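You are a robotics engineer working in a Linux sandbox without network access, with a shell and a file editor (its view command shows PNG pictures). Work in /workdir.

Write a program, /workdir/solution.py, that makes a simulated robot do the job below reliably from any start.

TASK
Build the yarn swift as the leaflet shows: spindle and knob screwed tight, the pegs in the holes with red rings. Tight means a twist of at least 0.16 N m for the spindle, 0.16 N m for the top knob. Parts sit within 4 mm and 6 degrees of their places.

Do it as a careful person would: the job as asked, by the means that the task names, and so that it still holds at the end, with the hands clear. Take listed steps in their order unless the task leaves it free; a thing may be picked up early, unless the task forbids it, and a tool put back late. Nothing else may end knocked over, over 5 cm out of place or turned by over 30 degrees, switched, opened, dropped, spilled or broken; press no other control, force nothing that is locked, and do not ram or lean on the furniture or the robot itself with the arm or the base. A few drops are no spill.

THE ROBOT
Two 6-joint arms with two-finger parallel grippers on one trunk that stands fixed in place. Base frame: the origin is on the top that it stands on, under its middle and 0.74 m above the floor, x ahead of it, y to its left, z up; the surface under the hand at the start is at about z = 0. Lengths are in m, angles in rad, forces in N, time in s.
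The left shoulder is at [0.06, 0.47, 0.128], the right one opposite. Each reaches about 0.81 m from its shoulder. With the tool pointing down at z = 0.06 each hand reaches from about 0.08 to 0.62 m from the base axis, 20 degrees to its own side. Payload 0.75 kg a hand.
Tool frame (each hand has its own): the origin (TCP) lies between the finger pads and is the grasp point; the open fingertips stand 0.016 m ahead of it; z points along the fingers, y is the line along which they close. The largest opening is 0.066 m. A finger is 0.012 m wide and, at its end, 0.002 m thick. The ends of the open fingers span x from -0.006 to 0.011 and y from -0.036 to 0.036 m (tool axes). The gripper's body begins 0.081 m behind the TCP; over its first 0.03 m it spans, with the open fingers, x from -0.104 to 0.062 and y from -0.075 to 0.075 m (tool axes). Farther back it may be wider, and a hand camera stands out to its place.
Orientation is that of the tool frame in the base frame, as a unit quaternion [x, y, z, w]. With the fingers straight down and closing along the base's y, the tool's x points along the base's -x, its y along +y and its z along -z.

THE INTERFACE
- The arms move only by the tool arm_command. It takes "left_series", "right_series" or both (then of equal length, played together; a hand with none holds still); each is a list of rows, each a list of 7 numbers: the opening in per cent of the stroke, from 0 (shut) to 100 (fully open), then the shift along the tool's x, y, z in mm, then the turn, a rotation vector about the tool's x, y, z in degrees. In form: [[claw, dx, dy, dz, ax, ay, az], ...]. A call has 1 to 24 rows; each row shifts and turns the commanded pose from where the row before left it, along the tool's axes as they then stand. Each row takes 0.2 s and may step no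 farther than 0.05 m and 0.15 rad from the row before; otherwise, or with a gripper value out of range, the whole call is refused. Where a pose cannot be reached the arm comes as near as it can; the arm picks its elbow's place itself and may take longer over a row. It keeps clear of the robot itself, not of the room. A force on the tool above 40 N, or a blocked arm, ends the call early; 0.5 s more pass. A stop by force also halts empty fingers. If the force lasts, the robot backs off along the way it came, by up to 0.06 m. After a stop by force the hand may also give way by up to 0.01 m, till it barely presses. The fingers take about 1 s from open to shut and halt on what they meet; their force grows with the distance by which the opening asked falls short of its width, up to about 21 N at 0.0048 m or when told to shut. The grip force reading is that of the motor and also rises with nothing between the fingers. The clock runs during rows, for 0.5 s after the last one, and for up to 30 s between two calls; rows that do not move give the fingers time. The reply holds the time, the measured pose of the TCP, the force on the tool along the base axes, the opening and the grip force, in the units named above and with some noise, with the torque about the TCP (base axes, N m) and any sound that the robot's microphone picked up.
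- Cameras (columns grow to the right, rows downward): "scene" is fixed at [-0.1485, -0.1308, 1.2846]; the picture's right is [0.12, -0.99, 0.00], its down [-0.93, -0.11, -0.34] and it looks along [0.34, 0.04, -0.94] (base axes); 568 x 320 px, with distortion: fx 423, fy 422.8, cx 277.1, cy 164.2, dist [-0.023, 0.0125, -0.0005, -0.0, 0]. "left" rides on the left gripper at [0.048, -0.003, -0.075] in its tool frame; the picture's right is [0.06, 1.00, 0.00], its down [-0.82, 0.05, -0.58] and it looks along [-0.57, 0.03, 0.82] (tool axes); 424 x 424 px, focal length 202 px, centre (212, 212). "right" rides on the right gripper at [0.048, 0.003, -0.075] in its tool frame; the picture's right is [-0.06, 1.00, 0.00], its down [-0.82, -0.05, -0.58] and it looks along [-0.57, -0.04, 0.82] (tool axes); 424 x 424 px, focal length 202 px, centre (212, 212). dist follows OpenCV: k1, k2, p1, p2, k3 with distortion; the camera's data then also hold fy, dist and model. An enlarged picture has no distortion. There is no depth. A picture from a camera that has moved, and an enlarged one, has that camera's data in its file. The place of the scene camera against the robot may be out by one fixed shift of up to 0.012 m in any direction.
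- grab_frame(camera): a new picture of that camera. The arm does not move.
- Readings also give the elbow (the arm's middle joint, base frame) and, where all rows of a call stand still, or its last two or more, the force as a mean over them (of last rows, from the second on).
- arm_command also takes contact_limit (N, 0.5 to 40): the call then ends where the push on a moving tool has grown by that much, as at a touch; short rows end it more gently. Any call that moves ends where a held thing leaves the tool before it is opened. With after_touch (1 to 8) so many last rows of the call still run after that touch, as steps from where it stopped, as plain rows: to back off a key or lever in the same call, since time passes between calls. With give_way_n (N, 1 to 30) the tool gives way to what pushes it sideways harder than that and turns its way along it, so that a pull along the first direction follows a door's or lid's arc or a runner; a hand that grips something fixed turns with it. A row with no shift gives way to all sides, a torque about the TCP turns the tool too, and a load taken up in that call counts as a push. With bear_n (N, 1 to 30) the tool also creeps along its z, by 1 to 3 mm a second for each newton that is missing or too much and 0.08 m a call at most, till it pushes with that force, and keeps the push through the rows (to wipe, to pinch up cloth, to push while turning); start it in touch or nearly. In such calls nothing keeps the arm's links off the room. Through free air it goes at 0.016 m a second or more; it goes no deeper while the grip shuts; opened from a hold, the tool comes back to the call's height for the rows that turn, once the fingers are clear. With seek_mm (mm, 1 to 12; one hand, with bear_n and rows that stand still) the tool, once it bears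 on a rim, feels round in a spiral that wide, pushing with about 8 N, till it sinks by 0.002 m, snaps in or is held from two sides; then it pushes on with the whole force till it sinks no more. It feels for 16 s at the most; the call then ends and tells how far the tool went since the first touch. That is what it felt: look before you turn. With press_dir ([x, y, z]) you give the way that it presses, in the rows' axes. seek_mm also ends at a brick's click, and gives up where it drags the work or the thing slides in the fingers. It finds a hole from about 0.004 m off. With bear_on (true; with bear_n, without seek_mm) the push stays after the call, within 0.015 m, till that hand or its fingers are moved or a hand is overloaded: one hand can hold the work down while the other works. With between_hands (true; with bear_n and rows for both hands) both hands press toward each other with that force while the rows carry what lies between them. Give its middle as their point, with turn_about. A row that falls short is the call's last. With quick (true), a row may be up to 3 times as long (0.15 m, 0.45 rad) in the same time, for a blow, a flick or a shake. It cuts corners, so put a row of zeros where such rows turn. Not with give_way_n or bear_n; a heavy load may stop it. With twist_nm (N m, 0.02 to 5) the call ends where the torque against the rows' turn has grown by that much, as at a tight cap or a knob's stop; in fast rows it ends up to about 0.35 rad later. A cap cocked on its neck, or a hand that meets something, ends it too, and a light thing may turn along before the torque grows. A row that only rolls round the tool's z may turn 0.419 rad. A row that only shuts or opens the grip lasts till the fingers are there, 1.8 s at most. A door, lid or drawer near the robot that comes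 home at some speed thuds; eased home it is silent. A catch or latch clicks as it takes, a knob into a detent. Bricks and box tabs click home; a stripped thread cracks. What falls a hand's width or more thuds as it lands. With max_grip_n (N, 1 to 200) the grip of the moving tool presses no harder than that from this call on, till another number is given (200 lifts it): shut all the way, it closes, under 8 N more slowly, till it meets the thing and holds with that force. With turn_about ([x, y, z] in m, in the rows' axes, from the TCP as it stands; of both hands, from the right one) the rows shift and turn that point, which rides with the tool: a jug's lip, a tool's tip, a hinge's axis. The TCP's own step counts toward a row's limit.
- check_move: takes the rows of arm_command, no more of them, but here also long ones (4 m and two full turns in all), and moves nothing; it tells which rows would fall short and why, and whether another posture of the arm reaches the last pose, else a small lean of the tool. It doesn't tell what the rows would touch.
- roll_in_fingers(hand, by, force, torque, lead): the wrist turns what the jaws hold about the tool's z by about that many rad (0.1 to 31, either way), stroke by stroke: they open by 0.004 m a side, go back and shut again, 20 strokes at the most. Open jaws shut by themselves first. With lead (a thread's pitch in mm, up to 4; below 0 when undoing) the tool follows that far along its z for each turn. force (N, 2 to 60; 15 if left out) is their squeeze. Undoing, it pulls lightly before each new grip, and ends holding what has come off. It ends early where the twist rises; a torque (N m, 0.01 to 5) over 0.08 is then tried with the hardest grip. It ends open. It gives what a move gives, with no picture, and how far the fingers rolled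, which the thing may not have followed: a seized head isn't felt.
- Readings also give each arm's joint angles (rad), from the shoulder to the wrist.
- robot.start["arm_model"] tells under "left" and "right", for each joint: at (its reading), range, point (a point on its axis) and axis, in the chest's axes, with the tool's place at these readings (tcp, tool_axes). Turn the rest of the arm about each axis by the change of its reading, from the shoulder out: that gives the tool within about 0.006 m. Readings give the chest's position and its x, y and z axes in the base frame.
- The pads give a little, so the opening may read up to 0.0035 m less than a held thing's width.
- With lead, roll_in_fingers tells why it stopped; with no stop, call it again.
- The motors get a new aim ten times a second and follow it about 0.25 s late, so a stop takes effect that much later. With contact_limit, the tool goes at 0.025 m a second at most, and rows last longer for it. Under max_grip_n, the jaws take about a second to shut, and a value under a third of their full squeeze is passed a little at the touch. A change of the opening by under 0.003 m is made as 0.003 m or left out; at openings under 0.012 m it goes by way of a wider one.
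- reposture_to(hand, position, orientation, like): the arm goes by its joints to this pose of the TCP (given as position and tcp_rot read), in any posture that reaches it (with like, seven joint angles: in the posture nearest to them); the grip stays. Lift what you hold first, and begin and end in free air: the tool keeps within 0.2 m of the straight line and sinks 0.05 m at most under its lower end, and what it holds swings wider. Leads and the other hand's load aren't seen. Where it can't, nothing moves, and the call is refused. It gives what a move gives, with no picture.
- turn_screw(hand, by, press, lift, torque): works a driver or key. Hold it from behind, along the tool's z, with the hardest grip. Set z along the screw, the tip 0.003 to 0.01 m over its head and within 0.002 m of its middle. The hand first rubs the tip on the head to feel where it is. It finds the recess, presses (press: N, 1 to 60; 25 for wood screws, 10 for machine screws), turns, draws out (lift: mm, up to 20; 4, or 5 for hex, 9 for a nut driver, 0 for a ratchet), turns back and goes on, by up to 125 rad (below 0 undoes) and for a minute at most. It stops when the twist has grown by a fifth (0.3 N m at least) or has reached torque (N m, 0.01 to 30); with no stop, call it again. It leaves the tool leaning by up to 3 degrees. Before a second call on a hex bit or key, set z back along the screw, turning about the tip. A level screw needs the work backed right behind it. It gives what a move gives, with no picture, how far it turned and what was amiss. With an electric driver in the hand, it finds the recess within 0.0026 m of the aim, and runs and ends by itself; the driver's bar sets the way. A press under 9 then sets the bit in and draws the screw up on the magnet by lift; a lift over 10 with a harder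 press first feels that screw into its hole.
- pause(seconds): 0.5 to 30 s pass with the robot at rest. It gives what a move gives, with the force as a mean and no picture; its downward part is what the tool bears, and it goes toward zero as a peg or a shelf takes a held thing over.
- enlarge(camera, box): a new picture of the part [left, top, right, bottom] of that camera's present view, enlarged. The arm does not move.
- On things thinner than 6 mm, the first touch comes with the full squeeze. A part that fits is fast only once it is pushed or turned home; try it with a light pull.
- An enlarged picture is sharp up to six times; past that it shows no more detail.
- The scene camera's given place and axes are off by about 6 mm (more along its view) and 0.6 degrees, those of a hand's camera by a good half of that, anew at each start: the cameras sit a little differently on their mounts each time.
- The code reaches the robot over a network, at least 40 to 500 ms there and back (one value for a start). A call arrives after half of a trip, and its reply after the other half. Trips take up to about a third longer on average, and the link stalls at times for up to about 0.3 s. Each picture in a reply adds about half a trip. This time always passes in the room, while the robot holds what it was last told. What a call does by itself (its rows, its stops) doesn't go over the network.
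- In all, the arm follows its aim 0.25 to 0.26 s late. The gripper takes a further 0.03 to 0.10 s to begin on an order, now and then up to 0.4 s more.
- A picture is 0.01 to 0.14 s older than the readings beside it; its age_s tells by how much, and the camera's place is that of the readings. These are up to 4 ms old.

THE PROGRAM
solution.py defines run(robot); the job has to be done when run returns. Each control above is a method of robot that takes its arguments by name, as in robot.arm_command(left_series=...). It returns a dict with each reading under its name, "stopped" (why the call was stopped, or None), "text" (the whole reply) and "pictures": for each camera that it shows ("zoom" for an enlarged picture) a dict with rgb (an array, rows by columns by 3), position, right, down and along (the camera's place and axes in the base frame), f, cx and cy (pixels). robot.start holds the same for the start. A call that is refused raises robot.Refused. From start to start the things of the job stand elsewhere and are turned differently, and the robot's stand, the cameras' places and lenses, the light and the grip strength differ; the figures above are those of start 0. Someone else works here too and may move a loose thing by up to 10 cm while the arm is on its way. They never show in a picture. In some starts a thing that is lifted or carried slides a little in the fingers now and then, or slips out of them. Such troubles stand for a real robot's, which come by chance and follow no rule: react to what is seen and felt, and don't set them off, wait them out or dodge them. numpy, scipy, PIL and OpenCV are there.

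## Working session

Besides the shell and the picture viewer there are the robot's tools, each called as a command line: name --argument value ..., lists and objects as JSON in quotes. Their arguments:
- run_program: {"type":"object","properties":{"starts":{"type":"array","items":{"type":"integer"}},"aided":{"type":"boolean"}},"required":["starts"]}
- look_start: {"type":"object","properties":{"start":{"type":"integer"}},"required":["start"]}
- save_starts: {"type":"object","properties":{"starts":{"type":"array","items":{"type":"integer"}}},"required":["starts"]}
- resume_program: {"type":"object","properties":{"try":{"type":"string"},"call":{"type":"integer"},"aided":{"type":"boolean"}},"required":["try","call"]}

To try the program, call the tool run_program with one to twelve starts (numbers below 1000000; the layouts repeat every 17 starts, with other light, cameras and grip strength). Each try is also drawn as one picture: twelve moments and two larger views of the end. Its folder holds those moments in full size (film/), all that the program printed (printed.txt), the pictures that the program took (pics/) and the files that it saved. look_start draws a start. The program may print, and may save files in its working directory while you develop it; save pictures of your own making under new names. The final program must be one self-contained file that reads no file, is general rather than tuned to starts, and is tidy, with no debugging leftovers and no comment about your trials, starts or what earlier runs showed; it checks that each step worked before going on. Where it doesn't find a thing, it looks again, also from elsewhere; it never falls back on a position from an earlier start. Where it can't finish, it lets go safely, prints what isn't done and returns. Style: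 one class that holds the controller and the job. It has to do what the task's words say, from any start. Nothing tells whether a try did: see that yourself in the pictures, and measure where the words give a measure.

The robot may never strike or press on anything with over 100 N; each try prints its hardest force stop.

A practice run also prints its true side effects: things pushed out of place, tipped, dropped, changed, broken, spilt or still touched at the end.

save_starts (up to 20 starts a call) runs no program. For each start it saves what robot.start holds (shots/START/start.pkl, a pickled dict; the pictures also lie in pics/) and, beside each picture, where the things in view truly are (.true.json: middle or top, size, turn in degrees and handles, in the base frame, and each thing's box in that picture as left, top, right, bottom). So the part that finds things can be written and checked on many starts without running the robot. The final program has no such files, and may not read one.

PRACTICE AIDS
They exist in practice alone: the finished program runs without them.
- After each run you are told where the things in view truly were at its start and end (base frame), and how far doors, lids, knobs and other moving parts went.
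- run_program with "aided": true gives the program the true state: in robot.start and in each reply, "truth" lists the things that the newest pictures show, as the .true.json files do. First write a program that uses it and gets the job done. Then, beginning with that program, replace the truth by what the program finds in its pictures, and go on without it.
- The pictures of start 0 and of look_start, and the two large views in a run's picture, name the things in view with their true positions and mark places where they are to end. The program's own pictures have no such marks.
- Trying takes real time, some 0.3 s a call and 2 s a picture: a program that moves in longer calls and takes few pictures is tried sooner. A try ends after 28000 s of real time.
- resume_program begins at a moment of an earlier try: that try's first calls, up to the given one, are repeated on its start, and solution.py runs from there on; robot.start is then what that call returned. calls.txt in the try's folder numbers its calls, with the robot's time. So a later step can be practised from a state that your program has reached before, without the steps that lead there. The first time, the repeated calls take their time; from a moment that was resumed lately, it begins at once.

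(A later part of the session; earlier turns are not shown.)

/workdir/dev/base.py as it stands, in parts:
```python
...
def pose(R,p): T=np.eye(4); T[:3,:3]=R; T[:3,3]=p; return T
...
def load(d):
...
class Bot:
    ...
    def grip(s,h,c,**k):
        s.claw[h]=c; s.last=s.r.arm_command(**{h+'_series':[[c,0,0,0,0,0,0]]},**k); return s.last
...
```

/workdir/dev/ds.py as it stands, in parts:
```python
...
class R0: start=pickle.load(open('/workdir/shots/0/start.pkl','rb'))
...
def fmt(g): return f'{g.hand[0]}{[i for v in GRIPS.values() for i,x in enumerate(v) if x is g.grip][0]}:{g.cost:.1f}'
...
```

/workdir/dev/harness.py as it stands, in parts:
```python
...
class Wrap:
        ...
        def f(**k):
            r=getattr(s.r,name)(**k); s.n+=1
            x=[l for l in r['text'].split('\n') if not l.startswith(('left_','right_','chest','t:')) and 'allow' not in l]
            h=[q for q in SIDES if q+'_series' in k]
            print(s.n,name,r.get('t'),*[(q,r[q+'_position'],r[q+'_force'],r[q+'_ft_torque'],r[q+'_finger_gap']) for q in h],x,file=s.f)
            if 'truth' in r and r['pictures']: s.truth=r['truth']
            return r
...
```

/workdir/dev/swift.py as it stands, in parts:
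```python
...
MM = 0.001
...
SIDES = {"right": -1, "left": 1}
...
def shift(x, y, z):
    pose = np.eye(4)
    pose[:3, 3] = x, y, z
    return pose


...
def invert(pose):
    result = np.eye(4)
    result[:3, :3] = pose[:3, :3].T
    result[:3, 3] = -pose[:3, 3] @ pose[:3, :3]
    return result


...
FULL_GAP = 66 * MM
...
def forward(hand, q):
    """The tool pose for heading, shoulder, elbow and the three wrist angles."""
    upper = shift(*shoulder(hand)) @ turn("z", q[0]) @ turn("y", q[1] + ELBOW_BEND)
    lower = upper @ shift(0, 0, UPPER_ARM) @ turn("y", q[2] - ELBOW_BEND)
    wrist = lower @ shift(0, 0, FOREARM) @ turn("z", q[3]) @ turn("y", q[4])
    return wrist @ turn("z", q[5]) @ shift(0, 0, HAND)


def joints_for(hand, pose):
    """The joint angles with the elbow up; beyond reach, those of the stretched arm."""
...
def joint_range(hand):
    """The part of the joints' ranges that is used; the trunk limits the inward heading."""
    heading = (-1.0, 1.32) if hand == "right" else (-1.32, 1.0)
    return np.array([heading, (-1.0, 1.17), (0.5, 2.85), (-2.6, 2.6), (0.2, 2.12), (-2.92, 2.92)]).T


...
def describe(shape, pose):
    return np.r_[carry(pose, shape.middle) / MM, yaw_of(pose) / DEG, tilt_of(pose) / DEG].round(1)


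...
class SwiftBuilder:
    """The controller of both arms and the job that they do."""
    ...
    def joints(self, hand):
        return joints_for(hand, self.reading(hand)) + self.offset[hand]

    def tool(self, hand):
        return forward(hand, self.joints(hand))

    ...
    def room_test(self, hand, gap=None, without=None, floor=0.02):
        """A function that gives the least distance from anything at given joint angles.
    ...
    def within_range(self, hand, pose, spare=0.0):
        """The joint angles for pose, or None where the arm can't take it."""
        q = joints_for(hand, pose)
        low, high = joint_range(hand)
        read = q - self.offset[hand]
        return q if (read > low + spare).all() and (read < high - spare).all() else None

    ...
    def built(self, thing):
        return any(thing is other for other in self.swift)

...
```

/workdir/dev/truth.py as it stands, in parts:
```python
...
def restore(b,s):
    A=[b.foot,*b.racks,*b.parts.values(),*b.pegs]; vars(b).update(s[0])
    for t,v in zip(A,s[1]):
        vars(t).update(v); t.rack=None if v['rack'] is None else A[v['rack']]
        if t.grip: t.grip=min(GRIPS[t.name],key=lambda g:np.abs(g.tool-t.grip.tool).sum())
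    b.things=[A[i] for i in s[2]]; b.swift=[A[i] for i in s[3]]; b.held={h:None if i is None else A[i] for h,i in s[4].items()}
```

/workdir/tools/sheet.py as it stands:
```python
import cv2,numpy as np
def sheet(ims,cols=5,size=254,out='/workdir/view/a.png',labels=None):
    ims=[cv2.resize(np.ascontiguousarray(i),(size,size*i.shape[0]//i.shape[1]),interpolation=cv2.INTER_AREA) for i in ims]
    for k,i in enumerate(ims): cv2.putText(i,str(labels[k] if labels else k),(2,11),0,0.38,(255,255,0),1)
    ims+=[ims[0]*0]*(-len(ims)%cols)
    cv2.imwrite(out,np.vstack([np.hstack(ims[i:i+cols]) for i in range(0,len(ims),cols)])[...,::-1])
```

```bash
cd /workdir; cat src/h_job.py
```

```text
    # ---- the swift

    def move_swift(self, pose):
        for thing in self.swift:
            thing.pose = pose @ thing.place

    def built(self, thing):
        return any(thing is other for other in self.swift)

    def build_in(self, thing, place):
        thing.place = place
        self.swift.append(thing)
        self.move_swift(self.foot.pose)

    def fit_swift(self, pictures, yaw):
        """Fit the whole swift, once its foot is found; its arms may have turned from yaw. Returns how well it fits."""
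        self.move_swift(shift(*self.foot.pose[:2, 3], 0) @ turn("z", yaw))
        pose = self.foot.pose
        turning = [thing for thing in self.swift if thing.name in ("pale arm", "dark arm", "peg")]
        if turning:
            pose = max((pose @ turn("z", angle) for angle in np.arange(-180, 180, 3) * DEG), key=lambda pose: sum(
                colour_share(pictures, thing.shape, pose @ thing.place, ()) for thing in turning) + 0.05 * np.cos(yaw_of(pose) - yaw))
        spread = (4 * MM, 4 * MM, 2 * MM, 0.002, 0.002, 0.05 * bool(turning))
        pose, quality = max((fit(pictures, joined(self.swift), pose, spread, reach, frame=pose) for reach in (5 * MM, 10 * MM)),
                            key=lambda item: item[1])
        self.move_swift(pose)
        return quality

    def locate_swift(self):
        """Measure where the swift stands and how it is turned, and see that the newest part is still on."""
        yaw, last = yaw_of(self.foot.pose), self.swift[-1]
        for _ in range(3):
            if not self.known(self.foot):
                self.search(self.foot)
            pictures = self.close_ups(self.foot)
            quality = self.fit_swift(pictures, yaw)
            if quality < 0.45 and self.detect(self.foot, pictures, self.count_votes(pictures, self.foot.pose[:3, 3], 0.16)):
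                quality = self.fit_swift(pictures, yaw)
            score = grade(pictures, last.shape, last.pose, self.blocks_of([last]))[1]
            self.note("swift", round(quality, 2), round(score, 2), self.foot.pose[:3, 3] / MM, round((yaw_of(self.foot.pose) - yaw) / DEG, 1))
            if quality > FAIR:
                return score > DIM or last is self.foot or last.tight or self.check(last)
            self.forget(self.foot)
        raise Trouble("the swift can't be made out")

    def check(self, thing):
        """Look closely at a part of the swift, and strike it off if it isn't in its place."""
        pictures = self.close_ups(thing)
        pose, score = grade(pictures, thing.shape, thing.pose, self.blocks_of([thing]), 2)
        miss = carry(pose, thing.shape.middle) - carry(thing.pose, thing.shape.middle)
        self.note("check", thing.name, round(score, 2), miss / MM, round(tilt_of(pose) / DEG, 1))
        if score < DIM or np.linalg.norm(miss) > 8 * MM:
            self.swift = [other for other in self.swift if other is not thing]
            raise Trouble(f"the {thing.name} is not in its place")

    def shove_foot(self):
        hand, tool, way = self.best_shove()
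        self.note("shove", hand, way / MM)
        self.park(OTHER[hand])
        self.set_gap(hand, FULL_GAP)
        self.travel(hand, joints_for(hand, tool @ shift(0, 0, -STANDOFF)))
        self.reach_in(hand, tool)
        self.slide(hand, way, 4 * MM)
        self.slide(hand, -0.012 * unit(way))
        self.back_off(hand, FULL_GAP)
        self.move_swift(shift(*way - 0.012 * unit(way)) @ self.foot.pose)

    def clear_picks(self, thing):
        """The ways to take the thing, once a loose part that lies in the way is set aside."""
        for _ in range(3):
            if not self.holder(thing):
                self.measure(thing)
            picks = self.picks(thing)
            if picks:
                return picks
            skin = carry(thing.pose, thing.shape.skin)
            loose = [(distances(other.shape.blocks(other.pose), skin).min(), other) for other in self.parts.values()
                     if self.known(other) and other is not thing and not self.built(other)]
            gap, other = min(loose, key=lambda item: item[0], default=(1, None))
            if gap > 0.04:
                break
            self.set_aside(other, [column(shift(*point[:2], 0), 0.04, (0, 0.03)) for point in skin[::4]])
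        raise Trouble(f"there is no room to take the {thing.name}")

    def set_aside(self, thing, keep_off):
        self.measure(thing)
        self.relay(thing, self.picks(thing), None, keep_off)

    def fetch(self, thing, place):
        """Get the thing into a hand that can bring it to its place on the foot. Returns that hand's grasp."""
        for _ in range(3):
            picks, puts = self.clear_picks(thing), self.puts(thing, self.foot.pose @ place)
            if not puts:
                raise Trouble(f"the place of the {thing.name} is out of reach")
            way = self.best_way(thing, picks, puts)
            if way:
                self.note("way", thing.name, way.pick.hand, way.put.hand, round(way.cost, 1))
                self.carry_along(thing, way)
                return way.put
            self.relay(thing, picks, puts)
        raise Trouble(f"the {thing.name} could not be fetched")

    def relay(self, thing, picks, puts=None, keep_off=()):
        """Lay the thing on a free spot, if possible one from where one of the puts can follow."""
        options = []
        for spot in itertools.islice(self.free_spots(thing, keep_off), 40 if picks else 0):
            there = self.grasps(thing, spot)
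            way = self.best_way(thing, picks, there)
            if way:
                onward = self.best_way(thing, there, puts) if puts else way
                options.append((way.cost + (onward.cost if onward else 50), spot, way))
                if sum(cost < 50 for cost, _, _ in options) > 3:
                    break
        if not options:
            raise Trouble(f"there is no free spot for the {thing.name}")
        _, spot, way = min(options, key=lambda option: option[0])
        self.note("relay", thing.name, spot[:3, 3], way.pick.hand, way.put.hand)
        self.carry_along(thing, way)
        self.put_down(way.put.hand, spot @ way.put.spin)

    def sight(self, hand, host, place):
        """Hover beside the held thing's place on the host things and measure both. Returns that place's pose."""
        thing = self.held[hand]
        seat = SEATS[thing.name]
        over = shift(0, 0, seat.depth + HOVER) @ host[0].pose @ place @ invert(thing.in_tool)
        asides = [(-12, 0), (-6, 0), (0, 0)] if thing.shape.round else [(0, side * y) for y in (34, 26, 16, 0) for side in (1, -1)]
        goals = [self.within_range(hand, shift(*(over[:3, :2] @ aside) * (MM, MM, 0)) @ over) for aside in asides]
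        room = self.room_test(hand)
        self.travel(hand, next((q for q in goals if q is not None and room(q) > 4 * MM), goals[-1]))
        entry = carry(host[0].pose @ place, seat.nose + seat.depth * UP)
        pictures = [self.photograph(hand, (entry + carry(thing.pose, seat.nose)) / 2, 0.035),
                    self.photograph(hand, entry - 0.03 * UP, 0.1)]
        self.inspect(hand)
        shape, blocks = joined(host), self.blocks_of(host)
        pose, quality = max((fit(pictures, shape, host[0].pose, (4 * MM, 4 * MM, 2 * MM, 0.005, 0.005, 0.03), reach, blocks,
                                 shift(*entry)) for reach in (2 * MM, 4 * MM, 7 * MM)), key=lambda item: item[1])
        self.note("sight", round(quality, 2), (carry(pose @ place, seat.nose + seat.depth * UP) - entry) / MM,
                  step_of(pose @ invert(host[0].pose))[3:] / DEG)
        if quality < DIM:
            raise Trouble("the swift is no longer where it was")
        if host[0] is self.foot:
            self.move_swift(pose)
        return pose @ place

    def aim_at(self, hand, pose, within=0.7 * MM):
        """Bring the held thing to rest at pose."""
        thing = self.held[hand]
        self.land(hand, pose @ invert(thing.in_tool), carry(thing.in_tool, SEATS[thing.name].nose), UP, within)

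    def wiggle(self, hand, pose, radius, petals):
        """Move the held thing round pose: in a circle, or in petals that pass through its middle."""
        centre = pose @ invert(self.held[hand].in_tool)
        angles = np.linspace(0, 2 * np.pi, 24) if petals else np.arange(14) * np.pi / 6
        spots = radius * np.cos(petals / 2 * angles) * np.exp(1j * (angles + self.random.uniform(0, 2 * np.pi)))
        self.trace(hand, [shift(spot.real, spot.imag, 0) @ centre for spot in spots])

    def work_down(self, hand, pose, goal, wiggles):
        """Lower the held thing to less than goal above pose, feeling round where it catches. Returns its height."""
        thing = self.held[hand]
        high = self.lower(hand, pose[2, 3])
        self.note("lower", high / MM, goal / MM, (thing.pose - pose)[:2, 3] / MM, self.state[f"{hand}_force"])
        for radius, petals in wiggles:
            if high > goal:
                self.wiggle(hand, shift(0, 0, high - 2.5 * MM - radius / 2) @ pose, radius, petals)
                high = self.lower(hand, pose[2, 3])
                self.note("wiggle", radius / MM, high / MM, (thing.pose - pose)[:2, 3] / MM, self.state[f"{hand}_force"])
        return high

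    def slip_on(self, hand, pose):
        """Slide the held thing down the spindle to pose."""
        thing = self.held[hand]
        self.aim_at(hand, shift(0, 0, SEATS[thing.name].depth + 2.5 * MM) @ pose)
        if self.work_down(hand, pose, 2.5 * MM, WIGGLES) > 2.5 * MM:
            raise Trouble(f"the {thing.name} does not go into its place")

    def start_screw(self, hand, pose):
        """Give the held screw its first turn in the thread at pose. Returns how high it then stands."""
        thing, roll = self.held[hand], self.joints(hand)[5]
        aside = (pose @ invert(thing.in_tool))[:3, 1] * (9 * MM, 9 * MM, 0)
        self.aim_at(hand, shift(*aside + (SEATS[thing.name].depth + 5 * MM) * UP) @ pose, 2 * MM)
        rim = self.lower(hand, pose[2, 3])
        self.note("rim", rim / MM, (thing.pose - pose)[:2, 3] / MM)
        self.slide(hand, 15 * MM * UP)
        self.aim_at(hand, shift(0, 0, rim + 2.5 * MM) @ pose)
        high = self.work_down(hand, pose, rim - 1.3 * MM, WIGGLES[:2])
        if high > rim - 1.3 * MM:
            raise Trouble(f"the {thing.name} does not find its thread")
        self.stroke(hand)
        self.note("first stroke", (high - thing.pose[2, 3] + pose[2, 3]) / MM)
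        if thing.pose[2, 3] - pose[2, 3] > high - 0.4 * MM:
            self.twist(hand, roll - self.joints(hand)[5], RUNNING_PRESS)
            raise Trouble(f"the thread of the {thing.name} does not catch")
        return thing.pose[2, 3] - pose[2, 3]

    def watch_peg(self, hand, arm, place, pose):
        """Measure the held peg and its place on the arm, which dips under the least push. Returns that place."""
        peg, hole = self.held[hand], carry(pose, 16 * MM * UP)
        picture = self.photograph(hand, hole, 0.055)
        fits = [fit([picture], arm.shape, shift(0, 0, -dip * MM) @ pose @ invert(place), (MM, MM, 4 * MM, 0.02, 0.02, 0.01),
                    2 * MM, self.blocks_of([arm]), shift(*hole)) for dip in (0, 4, 8, 12)]
        seen, quality = max(fits, key=lambda item: item[1])
        peg.pose, score = fit([picture], peg.shape, picture.tool @ peg.in_tool, (0.3 * MM, 0.3 * MM, MM, 0.02, 0.02, 1e-4), 2 * MM,
                              frame=picture.tool)
        peg.in_tool = invert(picture.tool) @ peg.pose
        self.note("peg", round(quality, 2), round(score, 2), (seen @ place - pose)[:3, 3] / MM, (peg.pose - seen @ place)[:3, 3] / MM)
        if min(quality, score) < DIM:
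            raise Trouble("the peg and its hole can't be made out")
        return (seen @ place)[:3, 3]

    def set_peg(self, hand, arm, place):
        peg = self.held[hand]
        for _ in range(5):
            pose = self.sight(hand, [arm], place)
            self.aim_at(hand, shift(0, 0, 19 * MM) @ pose)
            for height, most in ((9 * MM, 12.5 * MM), (-2.5 * MM, 3 * MM)):
                self.slide(hand, ((pose - peg.pose)[2, 3] + height) * UP, 3 * MM)
                hole = self.watch_peg(hand, arm, place, pose)
                for radius in (1.2 * MM, 2 * MM):
                    if peg.pose[2, 3] - hole[2] > most:
                        self.wiggle(hand, shift(*hole[:2] - pose[:2, 3], height) @ pose, radius, 4)
                        hole = self.watch_peg(hand, arm, place, pose)
                if peg.pose[2, 3] - hole[2] > most:
                    break
            else:
                return
            self.slide(hand, ((pose - peg.pose)[2, 3] + 35 * MM) * UP)
        raise Trouble("the peg does not go into its hole")

    def sits_at(self, thing, place):
        """Whether the thing turns out to be at its place on the foot already."""
        def miss():
            return carry(thing.pose, thing.shape.middle) - carry(self.foot.pose @ place, thing.shape.middle)

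        if self.holder(thing) or not self.known(thing) or np.linalg.norm(miss()) > 0.03:
            return False
        self.measure(thing)
        return np.linalg.norm(miss()[:2]) < 3 * MM and abs(miss()[2]) < 3 * MM + 4 * MM * (thing.name in SCREWS) \
            and tilt_of(thing.pose) < 6 * DEG and (thing.shape.round or abs((self.foot.pose @ place)[:3, 0] @ thing.pose[:3, 1]) < 0.1)

    def mount_part(self, thing, place, arm=None):
        """Fetch the thing and put it at place on the foot, a peg into the arm."""
        if self.sits_at(thing, place):
            return self.build_in(thing, shift(0, 0, (thing.pose - self.foot.pose @ place)[2, 3] * (thing.name in SCREWS)) @ place)
        put = self.fetch(thing, place)
        hand = put.hand
        self.park(OTHER[hand])
        if arm:
            self.set_peg(hand, arm, invert(arm.place) @ place @ put.spin)
        elif thing.name in SCREWS:
            place = shift(0, 0, self.start_screw(hand, self.sight(hand, self.swift, place @ put.spin))) @ place
        else:
            self.slip_on(hand, self.sight(hand, self.swift, place @ put.spin))
        self.back_off(hand, put.gap)
        self.build_in(thing, place)

    # ---- screwing

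    def twist(self, hand, angle, press, **options):
        """Turn the held thing clockwise about its own axis, pressing it straight down with about this force."""
        thing = self.held[hand]
        give = (self.state[f"{hand}_force"] - press * UP) * GIVE
        start = shift(*give) @ forward(hand, self.aim[hand] + self.lead[hand])
        centre = shift(*carry(start, carry(thing.in_tool, thing.shape.middle) * (1, 0, 1)))
        angles = np.linspace(0, angle, 2 + int(abs(angle) / 0.13))[1:]
        path = [joints_for(hand, centre @ shift(0, 0, -PITCH * part / (2 * np.pi)) @ turn("z", -part) @ invert(centre) @ start)
                for part in angles]
        self.aim[hand], self.lead[hand] = path[-1], np.zeros(6)
        return self.follow(hand, path, **options)

    def stroke(self, hand):
        """Turn the held thing as far as the wrist goes. Returns whether it is tight."""
        drags = self.drags[hand]
        while (left := STROKE / 2 - self.joints(hand)[5]) > 0.1:
            stop = self.twist(hand, min(left, 1.8), RUNNING_PRESS, twist_nm=0.11)
            self.note("stroke", stop and stop[:60], round(self.joints(hand)[5], 2), self.torque(hand), self.tool(hand)[:3, 3] / MM,
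                      self.state[f"{hand}_force"], self.gap(hand) / MM)
            if not stop and self.torque(hand) < np.median(drags) + 0.09:
                drags.append(self.torque(hand))
            elif self.tighten(hand, np.median(drags)):
                return True
        return False

    def tighten(self, hand, drag):
        """Turn by small steps, pressing so that the foot stays put. Returns whether the torque beyond drag got tight."""
        torques = [0.0]
        for index in range(24):
            self.twist(hand, 2 * DEG * (index > 0), min(14 + index, 24))
            torques.append(self.torque(hand) - drag)
            self.note("  inch", round(torques[-1], 2), self.state[f"{hand}_force"], self.tool(hand)[:3, 3] / MM, self.joints(hand)[5] / DEG)
            if min(torques[-2:]) > TIGHT:
                return True
            if self.joints(hand)[5] > 2.88 or index > 4 and max(torques[-4:]) < 0.06:
                break
        return False

    def torque(self, hand):
        return self.state[f"{hand}_ft_torque"][2]

    def screw_home(self, thing):
        """Turn the thing that stands in its thread till it is tight."""
        grip = GRIPS[thing.name][0]
        options = [self.best_grasp(hand, thing, thing.pose, grip, 0.01, True) for hand in SIDES]
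        if not any(options):
            raise Trouble(f"the {thing.name} is out of reach")
        best = min(filter(None, options), key=lambda option: option.cost)
        hand, home = best.hand, SEATS[thing.name].place
        self.park(OTHER[hand])
        self.grasp(thing, best, best.spin)
        for _ in range(14):
            before = self.tool(hand)
            thing.tight = self.stroke(hand)
            thing.place = shift(0, 0, (self.tool(hand) - before)[2, 3]) @ thing.place
            self.note("height", (thing.place - home)[2, 3] / MM)
            if thing.tight:
                break
            self.regrip(hand, grip)
        self.back_off(hand, grip.width + OPENING)
        if not thing.tight:
            raise Trouble(f"the {thing.name} does not get tight")
        thing.place = home
        self.move_swift(self.foot.pose)

    def regrip(self, hand, grip):
        """Open the fingers, roll the wrist back and take the thing in its thread anew."""
        thing = self.held[hand]
        x, y, _ = carry(self.tool(hand), thing.in_tool[:3, 3] * (1, 0, 1))
        self.move_swift(shift(x, y, self.foot.pose[2, 3]) @ turn("z", yaw_of(self.foot.pose)))
        self.relax(hand)
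        self.held[hand] = None
        self.set_gap(hand, FULL_GAP)
        back = -STROKE / 2 - self.joints(hand)[5]
        self.aim[hand][5] += back
        self.play(hand, [self.command[hand] @ turn("z", angle) for angle in np.linspace(0, back, 16)[1:]])
        picture = self.photograph(hand, carry(thing.pose, thing.shape.middle), 0.04)
        pose, quality = max((fit([picture], thing.shape, thing.pose, (5 * MM, 5 * MM, 0.5 * MM, 0.003, 0.003, 1e-4), reach)
                             for reach in (3 * MM, 8 * MM)), key=lambda item: item[1])
        self.note("regrip", round(quality, 2), (pose - thing.pose)[:3, 3] / MM)
        if quality < FAIR:
            raise Trouble(f"the {thing.name} has left its place")
        pose = shift(*pose[:3, 3]) @ turn("z", yaw_of(self.tool(hand)) - yaw_of(grip.tool))
        self.trace(hand, [shift(0, 0, height * MM) @ pose @ grip.tool for height in (3, 6, 6, 4, 2, 1, 0)])
        if np.linalg.norm((self.tool(hand) - pose @ grip.tool)[:2, 3]) > 1.8 * MM:
            self.land(hand, shift(0, 0, 2 * MM) @ pose @ grip.tool)
        self.advance(hand, pose @ grip.tool)
        self.close_on(hand, thing, pose, grip)

    # ---- the steps

    def prepare(self):
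        """Calibrate the arms and find what is on the table."""
        pictures = self.survey()
        self.furniture = leaflets(self.calibrate(pictures)) or self.furniture[1:]
        for hand in SIDES:
            self.table[hand] = table_tone([picture for picture in pictures if picture.hand == hand])
        for picture in pictures:
            picture.table = self.table[picture.hand]
        self.take_stock(pictures)
        self.swift = [self.foot]

    def add_part(self, thing):
        for _ in range(3):
            if not self.can_screw(self.foot.pose, 4 * MM):
                self.shove_foot()
                self.locate_swift()
        if thing.name == "pale arm":
            for arm in (self.parts["dark arm"], thing):
                if not self.holder(arm):
                    self.measure(arm)
            self.move_swift(shift(*self.foot.pose[:3, 3]) @ turn("z", self.cross_yaw()))
        self.mount_part(thing, SEATS[thing.name].place)

    def marked_hole(self, arm, side):
        """The place on the foot of a peg in the red-ringed hole at one end of the arm."""
        point = carry(arm.pose, [side * 0.15, 0, 18 * MM])
        holes = [at for at in PEG_HOLES if at * side > 0]
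        for count in (1, 3):
            for picture in self.views_of(point, 0.18, [0.06], count, self.swift):
                pose, quality = fit([picture], arm.shape, arm.pose, (3 * MM, 3 * MM, MM, 0.005, 0.005, 0.02), frame=shift(*point))
                tones = [sample(picture.tone, project(picture, carry(pose, ring_points([at, 0, 18 * MM], 7 * MM, 24)[0]))[0])
                         for at in holes]
                redness = np.array([np.median(tone[:, 0] - tone[:, 1]) for tone in tones])
                self.note("rings", arm.name, side, round(quality, 2), redness)
                if redness.max() > np.median(redness) + 0.2:
                    return arm.place @ shift(holes[redness.argmax()], 0, 0) @ SEATS["peg"].place
        raise Trouble(f"no red ring is seen at an end of the {arm.name}")

    def add_peg(self, arm, side):
        if (arm.name, side) not in self.holes:
            self.holes[arm.name, side] = self.marked_hole(arm, side)
        place = self.holes[arm.name, side]
        loose = [peg for peg in self.pegs if not self.built(peg)]
        peg = min(loose, key=lambda peg: (not self.holder(peg), peg.place is not place, not peg.rack,
                                          self.effort(peg, self.foot.pose @ place)))
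        self.mount_part(peg, place, arm)

    def look_over(self):
        """See that the pegs stand in their places, and take the hands away."""
        for peg in self.pegs:
            self.check(peg)
        for hand in SIDES:
            self.park(hand)
        self.finished = True

    def steps_left(self):
        """What is still to do, in the leaflet's order: (words, method, arguments)."""
        steps = [] if self.swift else [("finding the parts", self.prepare, ())]
        for name in ("spindle", "washer", "pale arm", "dark arm", "knob"):
            thing = self.parts[name]
            if not self.built(thing):
                steps.append((f"putting on the {name}", self.add_part, (thing,)))
            if name in SCREWS and not thing.tight:
                steps.append((f"tightening the {name}", self.screw_home, (thing,)))
        for name, side in itertools.product(("pale arm", "dark arm"), (-1, 1)):
            end = (SEATS[name].place @ shift(side, 0, 0))[:2, 3]
            if not any(self.built(peg) and peg.place[:2, 3] @ end > 0.1 for peg in self.pegs):
                steps.append((f"setting a peg in the {name}", self.add_peg, (self.parts[name], side)))
        return steps + [("the last look", self.look_over, ())] * (not self.finished)
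```

```bash
cd /workdir; cat src/i_run.py; cat dev/harness.py; cat tools/log.sh tools/build.sh tools/py
```

```text
    def recover(self):
        """Bring both hands into free air after a step that went wrong."""
        for hand in sorted(SIDES, key=lambda hand: bool(self.held[hand])):
            thing, room = self.held[hand], self.room_test(hand)
            if room(self.joints(hand)) > 12 * MM:
                continue
            if thing and not self.built(thing):
                self.relax(hand)
                for _ in range(4):
                    if room(self.joints(hand)) < 12 * MM:
                        self.slide(hand, 20 * MM * UP)
            else:
                self.back_off(hand, max(self.gap(hand) + OPENING * bool(thing), self.claw[hand] / 100 * FULL_GAP))

    def build(self):
        """Take the steps in turn, each again if it goes wrong. Returns those that are not done."""
        failures = []
        while steps := self.steps_left():
            words, method, arguments = steps[0]
            if failures.count(words) > 7:
                break
            try:
                if self.swift:
                    self.locate_swift()
                method(*arguments)
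                self.mishaps = []
            except (Trouble, self.robot.Refused) as trouble:
                print(f"While {words}: {trouble}")
                self.note("TROUBLE", trouble)
                failures.append(words)
                self.mishaps += [self.journey] if self.journey else []
                with contextlib.suppress(Trouble, self.robot.Refused):
                    self.recover()
        return [words for words, _, _ in steps]

    def let_go(self):
        """Put down what the hands still hold and take them away."""
        for hand in SIDES:
            with contextlib.suppress(Trouble, self.robot.Refused):
                if self.held[hand] and not self.built(self.held[hand]):
                    self.relay(self.held[hand], self.picks(self.held[hand]))
        for hand in SIDES:
            with contextlib.suppress(Trouble, self.robot.Refused):
                if self.held[hand]:
                    self.slide(hand, -carry(self.held[hand].pose, self.held[hand].shape.skin)[:, 2].min() * UP, contact_limit=6)
                    self.back_off(hand, FULL_GAP)
                self.park(hand)
from truth import *
import pickle,time,traceback,shutil,json
class Wrap:
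    """counts calls, logs the replies without pictures"""
    def __init__(s,robot,start,n): s.r=robot; s.start=start; s.Refused=robot.Refused; s.n=n; s.f=open('replies.txt','w',1)
    def __getattr__(s,name):
        def f(**k):
            r=getattr(s.r,name)(**k); s.n+=1
            x=[l for l in r['text'].split('\n') if not l.startswith(('left_','right_','chest','t:')) and 'allow' not in l]
            h=[q for q in SIDES if q+'_series' in k]
            print(s.n,name,r.get('t'),*[(q,r[q+'_position'],r[q+'_force'],r[q+'_ft_torque'],r[q+'_finger_gap']) for q in h],x,file=s.f)
            if 'truth' in r and r['pictures']: s.truth=r['truth']
            return r
        return f
def run(robot):
    cfg=json.load(open('/workdir/dev/cfg.json')); cfg.update(cfg.get(str(start_no()),{})); shutil.copy('/workdir/dev/swift.py','swift_used.py')
    out=open('out.txt','w',1); np.set_printoptions(precision=2,suppress=True,linewidth=200)
    if robot.start['t']>0:
        cks=[pickle.load(open(f,'rb')) for f in sorted(glob.glob(f'/workdir/runs/*_start{start_no()}/ck*.pkl'))]
        ck=min(cks[::-1],key=lambda c:abs(c['t']-robot.start['t']))
        w=Wrap(robot,pickle.load(open('/workdir/shots/0/start.pkl','rb')),ck['n']); b=SwiftBuilder(w); restore(b,ck['s']); b.bare=np.pad(b.bare,((0,180-len(b.bare)),(0,0))); b.state=robot.start
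        print('resumed',ck['n'],ck['t'],robot.start['t'],file=out)
    else: w=Wrap(robot,robot.start,0); b=SwiftBuilder(w)
    troubles=[0]
    def note(*x):
        print('%d %.0f'%(w.n,b.state['t']),*x,file=out); troubles[0]+=x[0]=='TROUBLE'
    b.note=note
    os.makedirs('p',exist_ok=True); photo=b.photograph
    def photograph(*a,**k):
        p=photo(*a,**k)
        if b.swift:
            d={k:v for k,v in vars(p).items() if k!='tone'}; d['rgb']=cv2.imencode('.png',p.rgb,[cv2.IMWRITE_PNG_COMPRESSION,1])[1]
            d['things']=[(t.name,t.pose) for t in b.things]; pickle.dump(d,open(f'p/{w.n}.pkl','wb'))
        return p
    b.photograph=photograph
    regrip=b.regrip
    def regrip2(hand,grip):
        t=b.held[hand]; p=b.photograph(hand,carry(t.pose,t.shape.middle),0.04); T=p.tool@t.in_tool
        q,s=max((fit([p],t.shape,T,(5*MM,1*MM,3*MM,.05,.05,1e-4),r,frame=p.tool) for r in (3*MM,7*MM)),key=lambda x:x[1])
        b.note('   end',round(s,2),carry(invert(p.tool)@T,t.shape.middle)/MM,carry(invert(p.tool)@q,t.shape.middle)/MM,round(tilt_of(q)/DEG,1))
        regrip(hand,grip)
    if cfg.get('ends'): b.regrip=regrip2
    steps=b.steps_left; count=[0]; t0=time.time(); c0=time.process_time()
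    def steps_left():
        s=steps(); pickle.dump(dict(n=w.n,t=b.state['t'],s=snapshot(b)),open(f'ck{w.n}.pkl','wb'))
        b.note('=====',s[0][0] if s else 'done','real %.0f cpu %.0f'%(time.time()-t0,time.process_time()-c0)); count[0]+=1
        if count[0]>cfg.get('steps',99) or troubles[0]>cfg.get('troubles',99) or time.time()-t0>cfg.get('real',1e9) or s and cfg.get('until') and cfg['until'] in s[0][0]: raise KeyboardInterrupt
        return s
    b.steps_left=steps_left
    try:
        if cfg.get('script'): exec(open(cfg['script']).read(),{**globals(),'b':b,'w':w})
        elif cfg.get('recover'): b.build()
        else:
            while (s:=b.steps_left()): s[0][1](*s[0][2])
    except KeyboardInterrupt: pass
    except Exception as e:
        b.note('EXC',traceback.format_exc()[-900:]); print(w.n,repr(e))
#!/bin/bash
# log.sh RUN FROMCALL TOCALL [extra exclude regex]
awk -v a=$2 -v b=$3 '$1+0>=a && $1+0<=b' /workdir/runs/*$1/out.txt | grep -Ev "${4:-  land|  inch|  circle|stop right|stop left}" | sed -E 's/([0-9]\.[0-9]{2})[0-9]+/\1/g; s/ +/ /g; s/\[ /[/g; s/stopped in row ([0-9]+) \((right|left) hand\): the torque grew by the am[a-z]*/TQ\1/' | cut -c1-170
#!/bin/bash
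cat /workdir/src/[a-z]_*.py > /workdir/dev/swift.py
#!/bin/bash
cd /workdir; tools/build.sh; OMP_NUM_THREADS=1 OPENBLAS_NUM_THREADS=1 PYTHONPATH=$PYTHONPATH:/workdir python "$@"
```

```bash
cd /workdir; tools/log.sh 030_start57 421 600 "  land|stop right|stop left"
```

```text
421 813 ===== tightening the knob real 1210 cpu 71
428 820 swift 0.69 0.55 [244.43 -118.97 0.25] -2.3
432 833 last look knob 0.68 [0.33 0.14 1.82 -0.1 0.1 -0.17]
436 841 reached [1.52 0.71 0.46]
437 842 gap knob 27.5
438 847 stroke None -0.85 0.06 [245.52 -121.26 106.14] [1.4, -0.4, 6.6] 27.4
439 851 stroke None 0.96 0.11 [242.5 -119.89 105.99] [-0.4, 3.0, 0.8] 27.4
440 854 stroke None 2.61 0.06 [244.41 -117.72 105.45] [0.8, 0.1, 0.5] 27.4
440 854 height 2.72
441 854 end 0.58 [-1.8 0. 5.65] [-2.39 0.41 6.68] 1.3
445 861 regrip 0.59 [0.25 0.58 -0.59]
446 863 reached [1.14 1.04 -0.67]
447 865 gap knob 29.0
448 869 stroke None -0.83 0.12 [245.93 -121.89 106.92] [-1.2, 0.4, 7.1] 29.0
449 873 stroke None 1.0 0.05 [242.5 -120.18 106.5 ] [-0.2, 0.5, -2.6] 29.0
450 876 stroke None 2.6 0.1 [244.9 -117.63 105.94] [0.5, -0.7, 5.0] 28.9
450 876 height 1.39
451 876 end 0.58 [-1.61 -0. 8.05] [-2.66 0.14 8.41] 1.3
455 882 regrip 0.29 [-1.84 -2.19 0.25]
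455 882 TROUBLE the knob has left its place
457 886 ===== tightening the knob real 1337 cpu 73
463 892 swift 0.7 0.62 [238.59 -123.23 0.15] 1.0
466 898 last look knob 0.69 [-0.02 0.6 1.28 -0. 0. 0.06]
469 905 reached [0.49 0.22 0.51]
470 907 gap knob 28.9
471 911 stroke None -0.33 0.08 [238.54 -124.11 104.06] [1.1, 1.8, 4.6] 28.9
472 915 stroke None 1.48 0.06 [238.11 -123.54 103.72] [0.5, 0.9, -1.8] 28.9
473 918 stroke None 2.61 0.06 [238.51 -122.79 103.17] [-0.1, -1.5, 5.2] 28.9
473 918 height 0.04
474 918 end 0.6 [-1.06 0. 6.7 ] [-0.74 0.29 6.52] 1.2
478 924 regrip 0.6 [-0.2 1.37 0.24]
481 929 reached [1.01 -0.45 -0.59]
482 931 gap knob 27.4
483 936 stroke None -0.81 0.08 [239.43 -125.12 103.56] [1.5, 0.6, 5.3] 27.2
484 940 stroke None 1.01 0.09 [237.11 -123.71 103.25] [0.1, 0.7, -1.7] 27.2
485 943 stroke None 2.6 0.05 [238.71 -121.57 102.78] [0.4, -0.6, 3.0] 27.2
485 943 height -1.28
486 943 end 0.6 [-1.21 -0. 7.29] [-2.05 0.21 7.06] 1.4
490 949 regrip 0.59 [-0.6 -0.59 0.38]
492 952 reached [1.46 -0.23 -0.14]
493 954 gap knob 28.40
494 959 stroke None -0.82 0.07 [239.31 -126.52 102.37] [0.3, 1.0, 8.0] 28.2
495 962 stroke None 1.01 0.06 [236.62 -125.53 102.03] [0.1, -0.3, 0.6] 28.09
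496 966 stroke None 2.6 0.1 [238.32 -123.4 101.76] [0.7, 1.1, 0.2] 28.0
496 966 height -2.21
497 966 end 0.6 [-1.4 -0. 6.91] [-2.23 0.5 6.91] 1.3
501 972 regrip 0.61 [0.11 -0.05 0.18]
504 979 reached [-0.47 0.29 -1.21]
505 981 gap knob 28.79
506 985 stroke None -0.8 0.1 [238.13 -126.33 103.76] [0.1, -0.5, 4.9] 28.79
507 988 stroke None 1.0 0.09 [238.65 -126.77 103.33] [-0.5, 0.1, 4.1] 28.7
508 992 stroke None 2.6 0.09 [238.37 -126.97 103.02] [1.1, 0.9, 1.1] 28.7
508 992 height -3.23
509 992 end 0.64 [0.74 -0. 9.01] [0.03 0.33 9.29] 1.5
513 998 regrip 0.62 [-0.46 0.08 0.18]
517 1006 reached [0.47 -0.46 0.4 ]
518 1007 gap knob 27.09
519 1011 stroke TQ13 -1.04 -0.29 [238.13 -127.84 100.23] [-0.9, 0.0, -1.4] 27.09
520 1012 inch -0.19 [-2.2, -5.2, 20.1] [238.18 -127.94 99.93] -60.67
521 1013 inch 0.18 [0.2, -2.1, 15.6] [238.07 -128.02 99.96] -60.14
522 1014 inch 0.25 [0.8, -1.5, 15.5] [238.07 -128.02 99.96] -58.32
523 1014 inch 0.23 [0.2, -2.8, 16.1] [238.06 -128.03 99.85] -56.25
523 1014 height -3.96
526 1018 ===== setting a peg in the pale arm real 1588 cpu 75
533 1026 swift 0.66 0.57 [237.7 -126.85 -0.09] -1.0
535 1029 rings pale arm -1 0.83 [0.15 1.01 0.15]
539 1036 detect peg 0.62 [212.5 -269.9 61.7 119. 0.2]
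539 1036 way peg right right 0.4
542 1041 last look peg 0.63 [0.07 0.22 0.54 -0.03 -0.12 0.12]
546 1050 reached [1.03 -2.53 -0.52]
547 1052 gap peg 19.4
549 1053 in hand peg 0.73 [-0.31 -0.13 -0.61 -1.78 -0.68 -0.01]
553 1057 in hand peg 0.72 [-0.42 -0.12 -0.54 -1.71 -0.5 -0.01]
553 1057 sight 0.81 [0.05 -0.41 1.23] [-0.2 -0.16 0.1 ]
557 1064 peg 0.77 0.69 [0.11 0.1 0.54] [-0.24 -0.21 6.99]
559 1066 peg 0.75 0.72 [0.02 0.29 -1.19] [0.31 0.04 -0.3 ]
562 1070 ===== setting a peg in the pale arm real 1674 cpu 79
569 1079 swift 0.7 0.7 [237.97 -126.93 0.05] 0.6
571 1083 rings pale arm 1 0.83 [0.16 1.01 0.17]
575 1091 detect peg 0.63 [250.3 -363.2 60.9 110.7 0.1]
575 1091 way peg right right 0.4
578 1096 last look peg 0.72 [0.07 1.7 1.45 1.16 -0.06 -0.43]
581 1103 reached [1.19 -2.55 -0.92]
582 1104 gap peg 19.4
584 1106 in hand peg 0.77 [-1.05 -0.11 0.15 -1.65 -1.57 -0.01]
584 1106 TROUBLE the right arm can't get to its goal
584 1106 ===== setting a peg in the pale arm real 1729 cpu 82
593 1122 swift 0.7 0.76 [238.16 -129.47 0.87] -0.0
593 1122 way peg right right 0.3
594 1129 TROUBLE the right arm can't get to its goal
594 1129 ===== setting a peg in the pale arm real 1775 cpu 85
```

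```bash
cd /workdir; cat dev/ds.py | head -80; cat dev/truth.py | head -60; cat /tmp/v.py; ls runs/030_start57 | head -50
```

```text
import sys; sys.path[:0]=['/workdir/dev','/workdir/tools']
import pickle,glob
from truth import *
from sheet import sheet
np.set_printoptions(precision=2,suppress=True,linewidth=200)
def dataset(start):
    d=pickle.load(open(sorted(glob.glob(f'/workdir/runs/*_start{start}/data.pkl'))[-1],'rb'))
    for p in d['P']+[p for c in d['close'] for p in c[2]]: p.rgb=cv2.imdecode(p.rgb,1)
    return d
STARTS=[18,19,21,22,24,26,27,28,30,31,32,33]
def tone(p):
    p.tone=np.log(cv2.GaussianBlur(p.rgb.astype(np.float32),(0,0),0.7)+25); return p
def draw(p,items,scale=1):
    im=cv2.resize(p.rgb,None,fx=scale,fy=scale,interpolation=cv2.INTER_CUBIC)
    for shape,pose in items:
        pts,_=outline(p,shape,pose)
        for u in project(p,carry(pose,pts))[0]: cv2.circle(im,tuple((((u+.5)*scale-.5)*16).astype(int)),12,(0,0,255),-1,cv2.LINE_AA,4)
    return im
class R0: start=pickle.load(open('/workdir/shots/0/start.pkl','rb'))
def builder(st,fresh=False):
    b=SwiftBuilder(R0); f=f'/tmp/b{st}.pkl'
    if os.path.exists(f) and not fresh: restore(b,pickle.load(open(f,'rb'))); return b
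    d=dataset(st); P=[tone(p) for p in d['P']]; b.offset=d['offset']; b.mount=d['mount']
    for h in SIDES:
        b.table[h]=table_tone([p for p in P if p.hand==h])
    for p in P: p.table=b.table[p.hand]
    b.furniture=leaflets(d['X']); b.take_stock(P); pickle.dump(snapshot(b),open(f,'wb')); return b
def fmt(g): return f'{g.hand[0]}{[i for v in GRIPS.values() for i,x in enumerate(v) if x is g.grip][0]}:{g.cost:.1f}'
def topview(b,extra=()):
    k=500; im=np.full((340,600,3),255,np.uint8); uv=lambda p:np.c_[(0.5-p[:,1])*k,(0.66-p[:,0])*k]
    bare=cv2.resize((b.bare>0.8).astype(np.uint8),None,fx=2,fy=2,interpolation=0)[::-1,::-1][:340,:600]; im[:bare.shape[0],:bare.shape[1]][bare>0]=(200,235,200)
    col={'pale':(220,150,40),'brown':(100,50,0),'red':(255,0,0),'white':(0,0,255)}
    for t in sorted(b.things,key=lambda t:t.name=='peg'):
        cv2.polylines(im,[(cv2.convexHull(uv(carry(t.pose,t.shape.skin)).astype(np.float32))*8).astype(int)],True,(0,0,0) if t.name=='peg' else col[t.shape.colour],1,cv2.LINE_AA,3)
    return im
def pic(run,n):
    d=glob.glob(f'/workdir/runs/{run}*')[0] if '/' not in str(run) else run
    p=Record(**pickle.load(open(f'{d}/p/{n}.pkl','rb'))); p.rgb=cv2.imdecode(p.rgb,1); return tone(p)
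def show(run,ns,over=True,cols=4,size=300,scale=2):
    ims=[]
    for n in ns:
        p=pic(run,n); ims.append(draw(p,[(SHAPES[k],T) for k,T in p.things] if over else [],scale))
    sheet(ims,cols,size,labels=ns)
import json,glob,re,os,numpy as np
from swift import *
def truth(start):
    T={}
    for s in os.listdir('/workdir/shots'):
        if int(s)%17==start%17:
            for f in glob.glob(f'/workdir/shots/{s}/pics/*.true.json'):
                for t in json.load(open(f))['things']: T[(t['name'],tuple(np.round(t['centre'],2)))]=t
    return list(T.values())
NAMES={'swift foot':'foot','thick washer':'washer','pale arm':'pale arm','dark arm':'dark arm','yarn peg':'peg','spindle':'spindle','top knob':'knob','spindle rack':'rack','peg holder':'rack'}
def gauge(b): return shift(.06,0,0)@turn('z',np.mean([b.offset[h][0] for h in SIDES]))@shift(-.06,0,0)
def true_things(start,G=np.eye(4)):
    out=[];furn=[]
    for t in truth(start):
        P=G@shift(*t['centre'])@turn('z',t['yaw']*DEG)
        if t['name'] in NAMES:
            n=NAMES[t['name']]; s=SHAPES[n]; out.append(Record(name=n,shape=s,pose=P@turn('y' if n=='spindle' else 'x',t['tilt']*DEG)@shift(*-s.middle),raw=t))
        elif t['name']=='leaflet' and t['centre'][1]<0.3: furn.append(block(P,(-.22,.22),(-.1,.1),(-.14,.14)))
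    return out,furn or [block(np.eye(4),(.52,1),(-.6,.1),(0,.28))]
def start_no(): return int(re.search(r'start(\d+)$',os.getcwd()).group(1))
def snapshot(b):
    A=[b.foot,*b.racks,*b.parts.values(),*b.pegs]; ix=lambda t:None if t is None else [i for i,u in enumerate(A) if u is t][0]
    d={k:v for k,v in vars(b).items() if k not in('robot','foot','racks','parts','pegs','things','swift','held','note','state') and not callable(v)}
    return d,[{k:(ix(v) if k=='rack' else v) for k,v in vars(t).items() if k!='shape'} for t in A],[ix(t) for t in b.things],[ix(t) for t in b.swift],{h:ix(t) for h,t in b.held.items()}
def restore(b,s):
    A=[b.foot,*b.racks,*b.parts.values(),*b.pegs]; vars(b).update(s[0])
    for t,v in zip(A,s[1]):
        vars(t).update(v); t.rack=None if v['rack'] is None else A[v['rack']]
        if t.grip: t.grip=min(GRIPS[t.name],key=lambda g:np.abs(g.tool-t.grip.tool).sum())
    b.things=[A[i] for i in s[2]]; b.swift=[A[i] for i in s[3]]; b.held={h:None if i is None else A[i] for h,i in s[4].items()}
from dev.ds import *
a=sys.argv; show(a[1],[int(x) for x in a[2].split(',')],over=int(a[3]) if len(a)>3 else 1,cols=int(a[4]) if len(a)>4 else 3,size=int(a[5]) if len(a)>5 else 400)
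calls.txt
ck0.pkl
ck117.pkl
ck211.pkl
ck255.pkl
ck306.pkl
ck329.pkl
ck381.pkl
ck421.pkl
ck457.pkl
ck526.pkl
ck562.pkl
ck584.pkl
ck594.pkl
ck62.pkl
film
film.png
out.txt
p
pics
printed.txt
replies.txt
solution.py
swift_used.py
```

```bash
cd /workdir; cat >> dev/ds.py <<'E'
def ck(run,n):
    d=glob.glob(f'/workdir/runs/{run}*')[0]; c=pickle.load(open(f'{d}/ck{n}.pkl','rb')); b=SwiftBuilder(R0); restore(b,c['s'])
    if 'state' in c: b.state=c['state']; return b
    b.state=dict(b.state)
    for h in SIDES:
        T=forward(h,b.aim[h]-b.offset[h]); b.state[h+'_position']=T[:3,3]; b.state[h+'_tcp_rot']=Rotation.from_matrix(T[:3,:3]).as_quat()
        b.state[h+'_finger_gap']=b.held[h].grip.width if b.held[h] else b.claw[h]/100*FULL_GAP
    return b
E
sed -i "s/pickle.dump(dict(n=w.n,t=b.state\['t'\],s=snapshot(b))/pickle.dump(dict(n=w.n,t=b.state['t'],s=snapshot(b),state={k:v for k,v in b.state.items() if k!='pictures'})/" dev/harness.py
cat > /tmp/a1.py <<'E'
from dev.ds import *
b=ck('030_start57',584)
for t in b.things: print(t.name,describe(t.shape,t.pose),b.built(t))
print(b.furniture and [ (invert(f[0])[:3,3],f[1]) for f in b.furniture])
hand='right'; thing=b.held[hand]; arm=b.parts['pale arm']; place=b.holes['pale arm',1]
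puts=b.puts(thing,b.foot.pose@place); print([fmt(p) for p in puts])
put=[p for p in puts if p.hand==hand and p.grip is thing.grip][0]
over=shift(0,0,0.056)@b.foot.pose@place@put.spin@invert(thing.in_tool)
print(over[:3,3],joints_for(hand,over),joint_range(hand)+b.offset[hand])
for a in [(-12,0),(-6,0),(0,0)]:
    T=shift(*(over[:3,:2]@a)*(MM,MM,0))@over; q=joints_for(hand,T); print(q,b.within_range(hand,T) is not None,b.room_test(hand)(q))
print(b.joints('left'),b.tool('left')[:3,3])
E
tools/py /tmp/a1.py
```

```text
foot [ 237.9 -126.9   17.1   34.1    0.2] True
rack [198.2 139.9  13.3 101.5   0.2] False
peg [208.2  91.1  62.  105.8   0.3] False
peg [187.8 188.5  61.6 105.9   0.9] False
rack [ 231.3 -316.5   12.2  112.6    0.3] False
peg [ 249.2 -364.    98.7   34.8    1.9] False
peg [ 113.4 -211.1  118.6   34.1    0.2] True
pale arm [ 237.8 -127.    73.1   34.1    0.2] True
spindle [ 237.8 -127.    58.6   34.1    0.2] True
knob [ 237.7 -127.    95.1   34.1    0.2] True
washer [ 237.8 -127.    60.1   34.1    0.2] True
dark arm [ 237.8 -127.    73.1  124.1    0.2] True
[(array([ 0.56, -0.2 , -0.06]), array([0.22, 0.36, 0.1 ]))]
['r2:0.2', 'r1:0.3', 'r3:0.3', 'l3:0.4', 'r4:0.5', 'l4:0.5', 'l5:1.2', 'r5:1.2', 'r6:1.4', 'l6:1.5', 'l7:2.1', 'r7:2.1']
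[ 0.36 -0.04  0.22] [0.86 0.74 0.45 0.25 1.96 1.67] [[-0.99 -1.    0.49 -2.63  0.2  -2.98]
 [ 1.33  1.17  2.84  2.57  2.12  2.86]]
[0.84 0.74 0.45 0.25 1.97 1.65] False 0.0399812103135419
[0.85 0.74 0.45 0.25 1.96 1.66] False 0.03999048689087701
[0.86 0.74 0.45 0.25 1.96 1.67] False 0.039999763468211
[ 0.32 -0.46  1.83 -0.    1.75  0.33] [0.27 0.54 0.28]
```

```bash
cd /workdir; sed -n '440,457p' runs/030_start57/replies.txt | cut -c1-260; tools/log.sh 030_start69 373 400 "  land|stop right|stop left";  sed -n '389,399p' runs/030_start69/replies.txt | cut -c1-260
```

```text
440 arm_command 854.2 ('right', [0.241, -0.1188, 0.1054], [0.8, 0.1, 0.5], [-0.12, 0.04, 0.06], 0.0274) []
441 enlarge None ['2.02 times; it has an f, cx and cy of its own']
442 arm_command 855.5 ('right', [0.241, -0.1188, 0.1054], [-0.6, 0.5, -2.9], [0.12, 0.03, -0.02], 0.0274) []
443 arm_command 857.0 ('right', [0.2412, -0.1198, 0.1055], [-1.1, -1.1, -0.4], [0.01, -0.02, -0.03], 0.066) []
444 arm_command 860.6 ('right', [0.2425, -0.1202, 0.106], [0.4, 1.6, 0.1], [-0.04, 0.0, -0.01], 0.066) []
445 enlarge None ['2.04 times; it has an f, cx and cy of its own']
446 arm_command 863.1 ('right', [0.2431, -0.1203, 0.1079], [-0.5, 1.0, 1.1], [-0.07, 0.05, -0.05], 0.066) []
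447 arm_command 864.6 ('right', [0.2433, -0.1197, 0.1073], [0.6, 1.4, 3.6], [-0.06, -0.01, -0.03], 0.029) []
448 arm_command 869.3 ('right', [0.2425, -0.1228, 0.107], [-1.2, 0.4, 7.1], [-0.08, -0.12, 0.12], 0.029) []
449 arm_command 872.8 ('right', [0.2391, -0.1212, 0.1065], [-0.2, 0.5, -2.6], [0.02, 0.03, 0.05], 0.029) []
450 arm_command 876.1 ('right', [0.2415, -0.1187, 0.1059], [0.5, -0.7, 5.0], [-0.09, -0.11, 0.1], 0.0289) []
451 enlarge None ['2.06 times; it has an f, cx and cy of its own']
452 arm_command 877.3 ('right', [0.2415, -0.1187, 0.1059], [-0.4, 1.9, -3.7], [0.13, -0.2, 0.04], 0.0288) []
453 arm_command 878.8 ('right', [0.244, -0.1211, 0.1068], [0.0, -0.9, 0.2], [-0.04, 0.03, 0.0], 0.0658) []
454 arm_command 882.5 ('right', [0.2445, -0.1202, 0.1072], [0.4, 1.0, -0.1], [-0.04, -0.02, -0.03], 0.0658) []
455 enlarge None ['2.10 times; it has an f, cx and cy of its own']
456 arm_command 883.8 ('right', [0.244, -0.1218, 0.1076], [-0.5, -2.2, -1.6], [0.06, -0.02, 0.06], 0.0658) []
457 arm_command 885.7 ('right', [0.2443, -0.1201, 0.1671], [0.2, -0.8, -1.2], [0.04, -0.02, 0.07], 0.0658) []
373 828 ===== tightening the knob real 1175 cpu 68
380 838 swift 0.67 0.53 [276.4 -166.08 -0.18] -1.5
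384 853 last look knob 0.69 [-0.07 0.12 2.76 0.6 0.17 -0.16]
388 862 reached [0.54 1.03 0.42]
389 864 gap knob 28.09
390 869 stroke None -0.86 0.09 [276.58 -167.03 108.4 ] [-2.1, -1.9, 8.3] 28.09
391 872 stroke None 0.97 0.07 [275.73 -166.63 107.52] [-1.2, 1.6, -0.9] 27.4
392 876 stroke None 2.61 0.08 [276.16 -165.87 106.74] [1.1, -0.9, 2.7] 27.4
392 876 height 2.15
393 876 end 0.62 [0.14 -0. 7. ] [-1.5 0.58 8.6 ] 1.3
397 884 regrip 0.08 [2.18 -1.33 -0.05]
397 884 TROUBLE the knob has left its place
399 888 ===== tightening the knob real 1267 cpu 69
389 arm_command 863.6 ('right', [0.2759, -0.1673, 0.1087], [-0.2, 1.7, 2.5], [-0.01, 0.03, -0.01], 0.0281) []
390 arm_command 868.6 ('right', [0.2761, -0.1681, 0.108], [-2.1, -1.9, 8.3], [0.06, -0.29, 0.09], 0.0281) []
391 arm_command 872.4 ('right', [0.2753, -0.1676, 0.1072], [-1.2, 1.6, -0.9], [-0.11, 0.04, 0.07], 0.0274) []
392 arm_command 876.0 ('right', [0.2758, -0.1668, 0.1065], [1.1, -0.9, 2.7], [0.13, -0.05, 0.08], 0.0274) []
393 enlarge None ['2.19 times; it has an f, cx and cy of its own']
394 arm_command 877.9 ('right', [0.2757, -0.1668, 0.1065], [1.1, 1.4, -1.2], [0.05, -0.08, -0.02], 0.0271) []
395 arm_command 879.7 ('right', [0.2741, -0.1673, 0.1065], [0.7, 1.5, -3.1], [0.01, 0.08, -0.05], 0.066) []
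396 arm_command 883.8 ('right', [0.2746, -0.1679, 0.1062], [-0.2, 0.4, -0.2], [-0.01, 0.03, -0.01], 0.066) []
397 enlarge None ['2.16 times; it has an f, cx and cy of its own']
398 arm_command 885.8 ('right', [0.2745, -0.1685, 0.1065], [0.3, -0.3, -0.4], [0.01, -0.04, -0.02], 0.066) []
399 arm_command 887.9 ('right', [0.2736, -0.1692, 0.1655], [-0.6, 0.0, -1.5], [0.0, -0.08, -0.05], 0.066) []
```

```bash
cd /workdir; tools/py /tmp/v.py 030_start57 441,445,451,455 1 4 400
```

```text
(no output)
```

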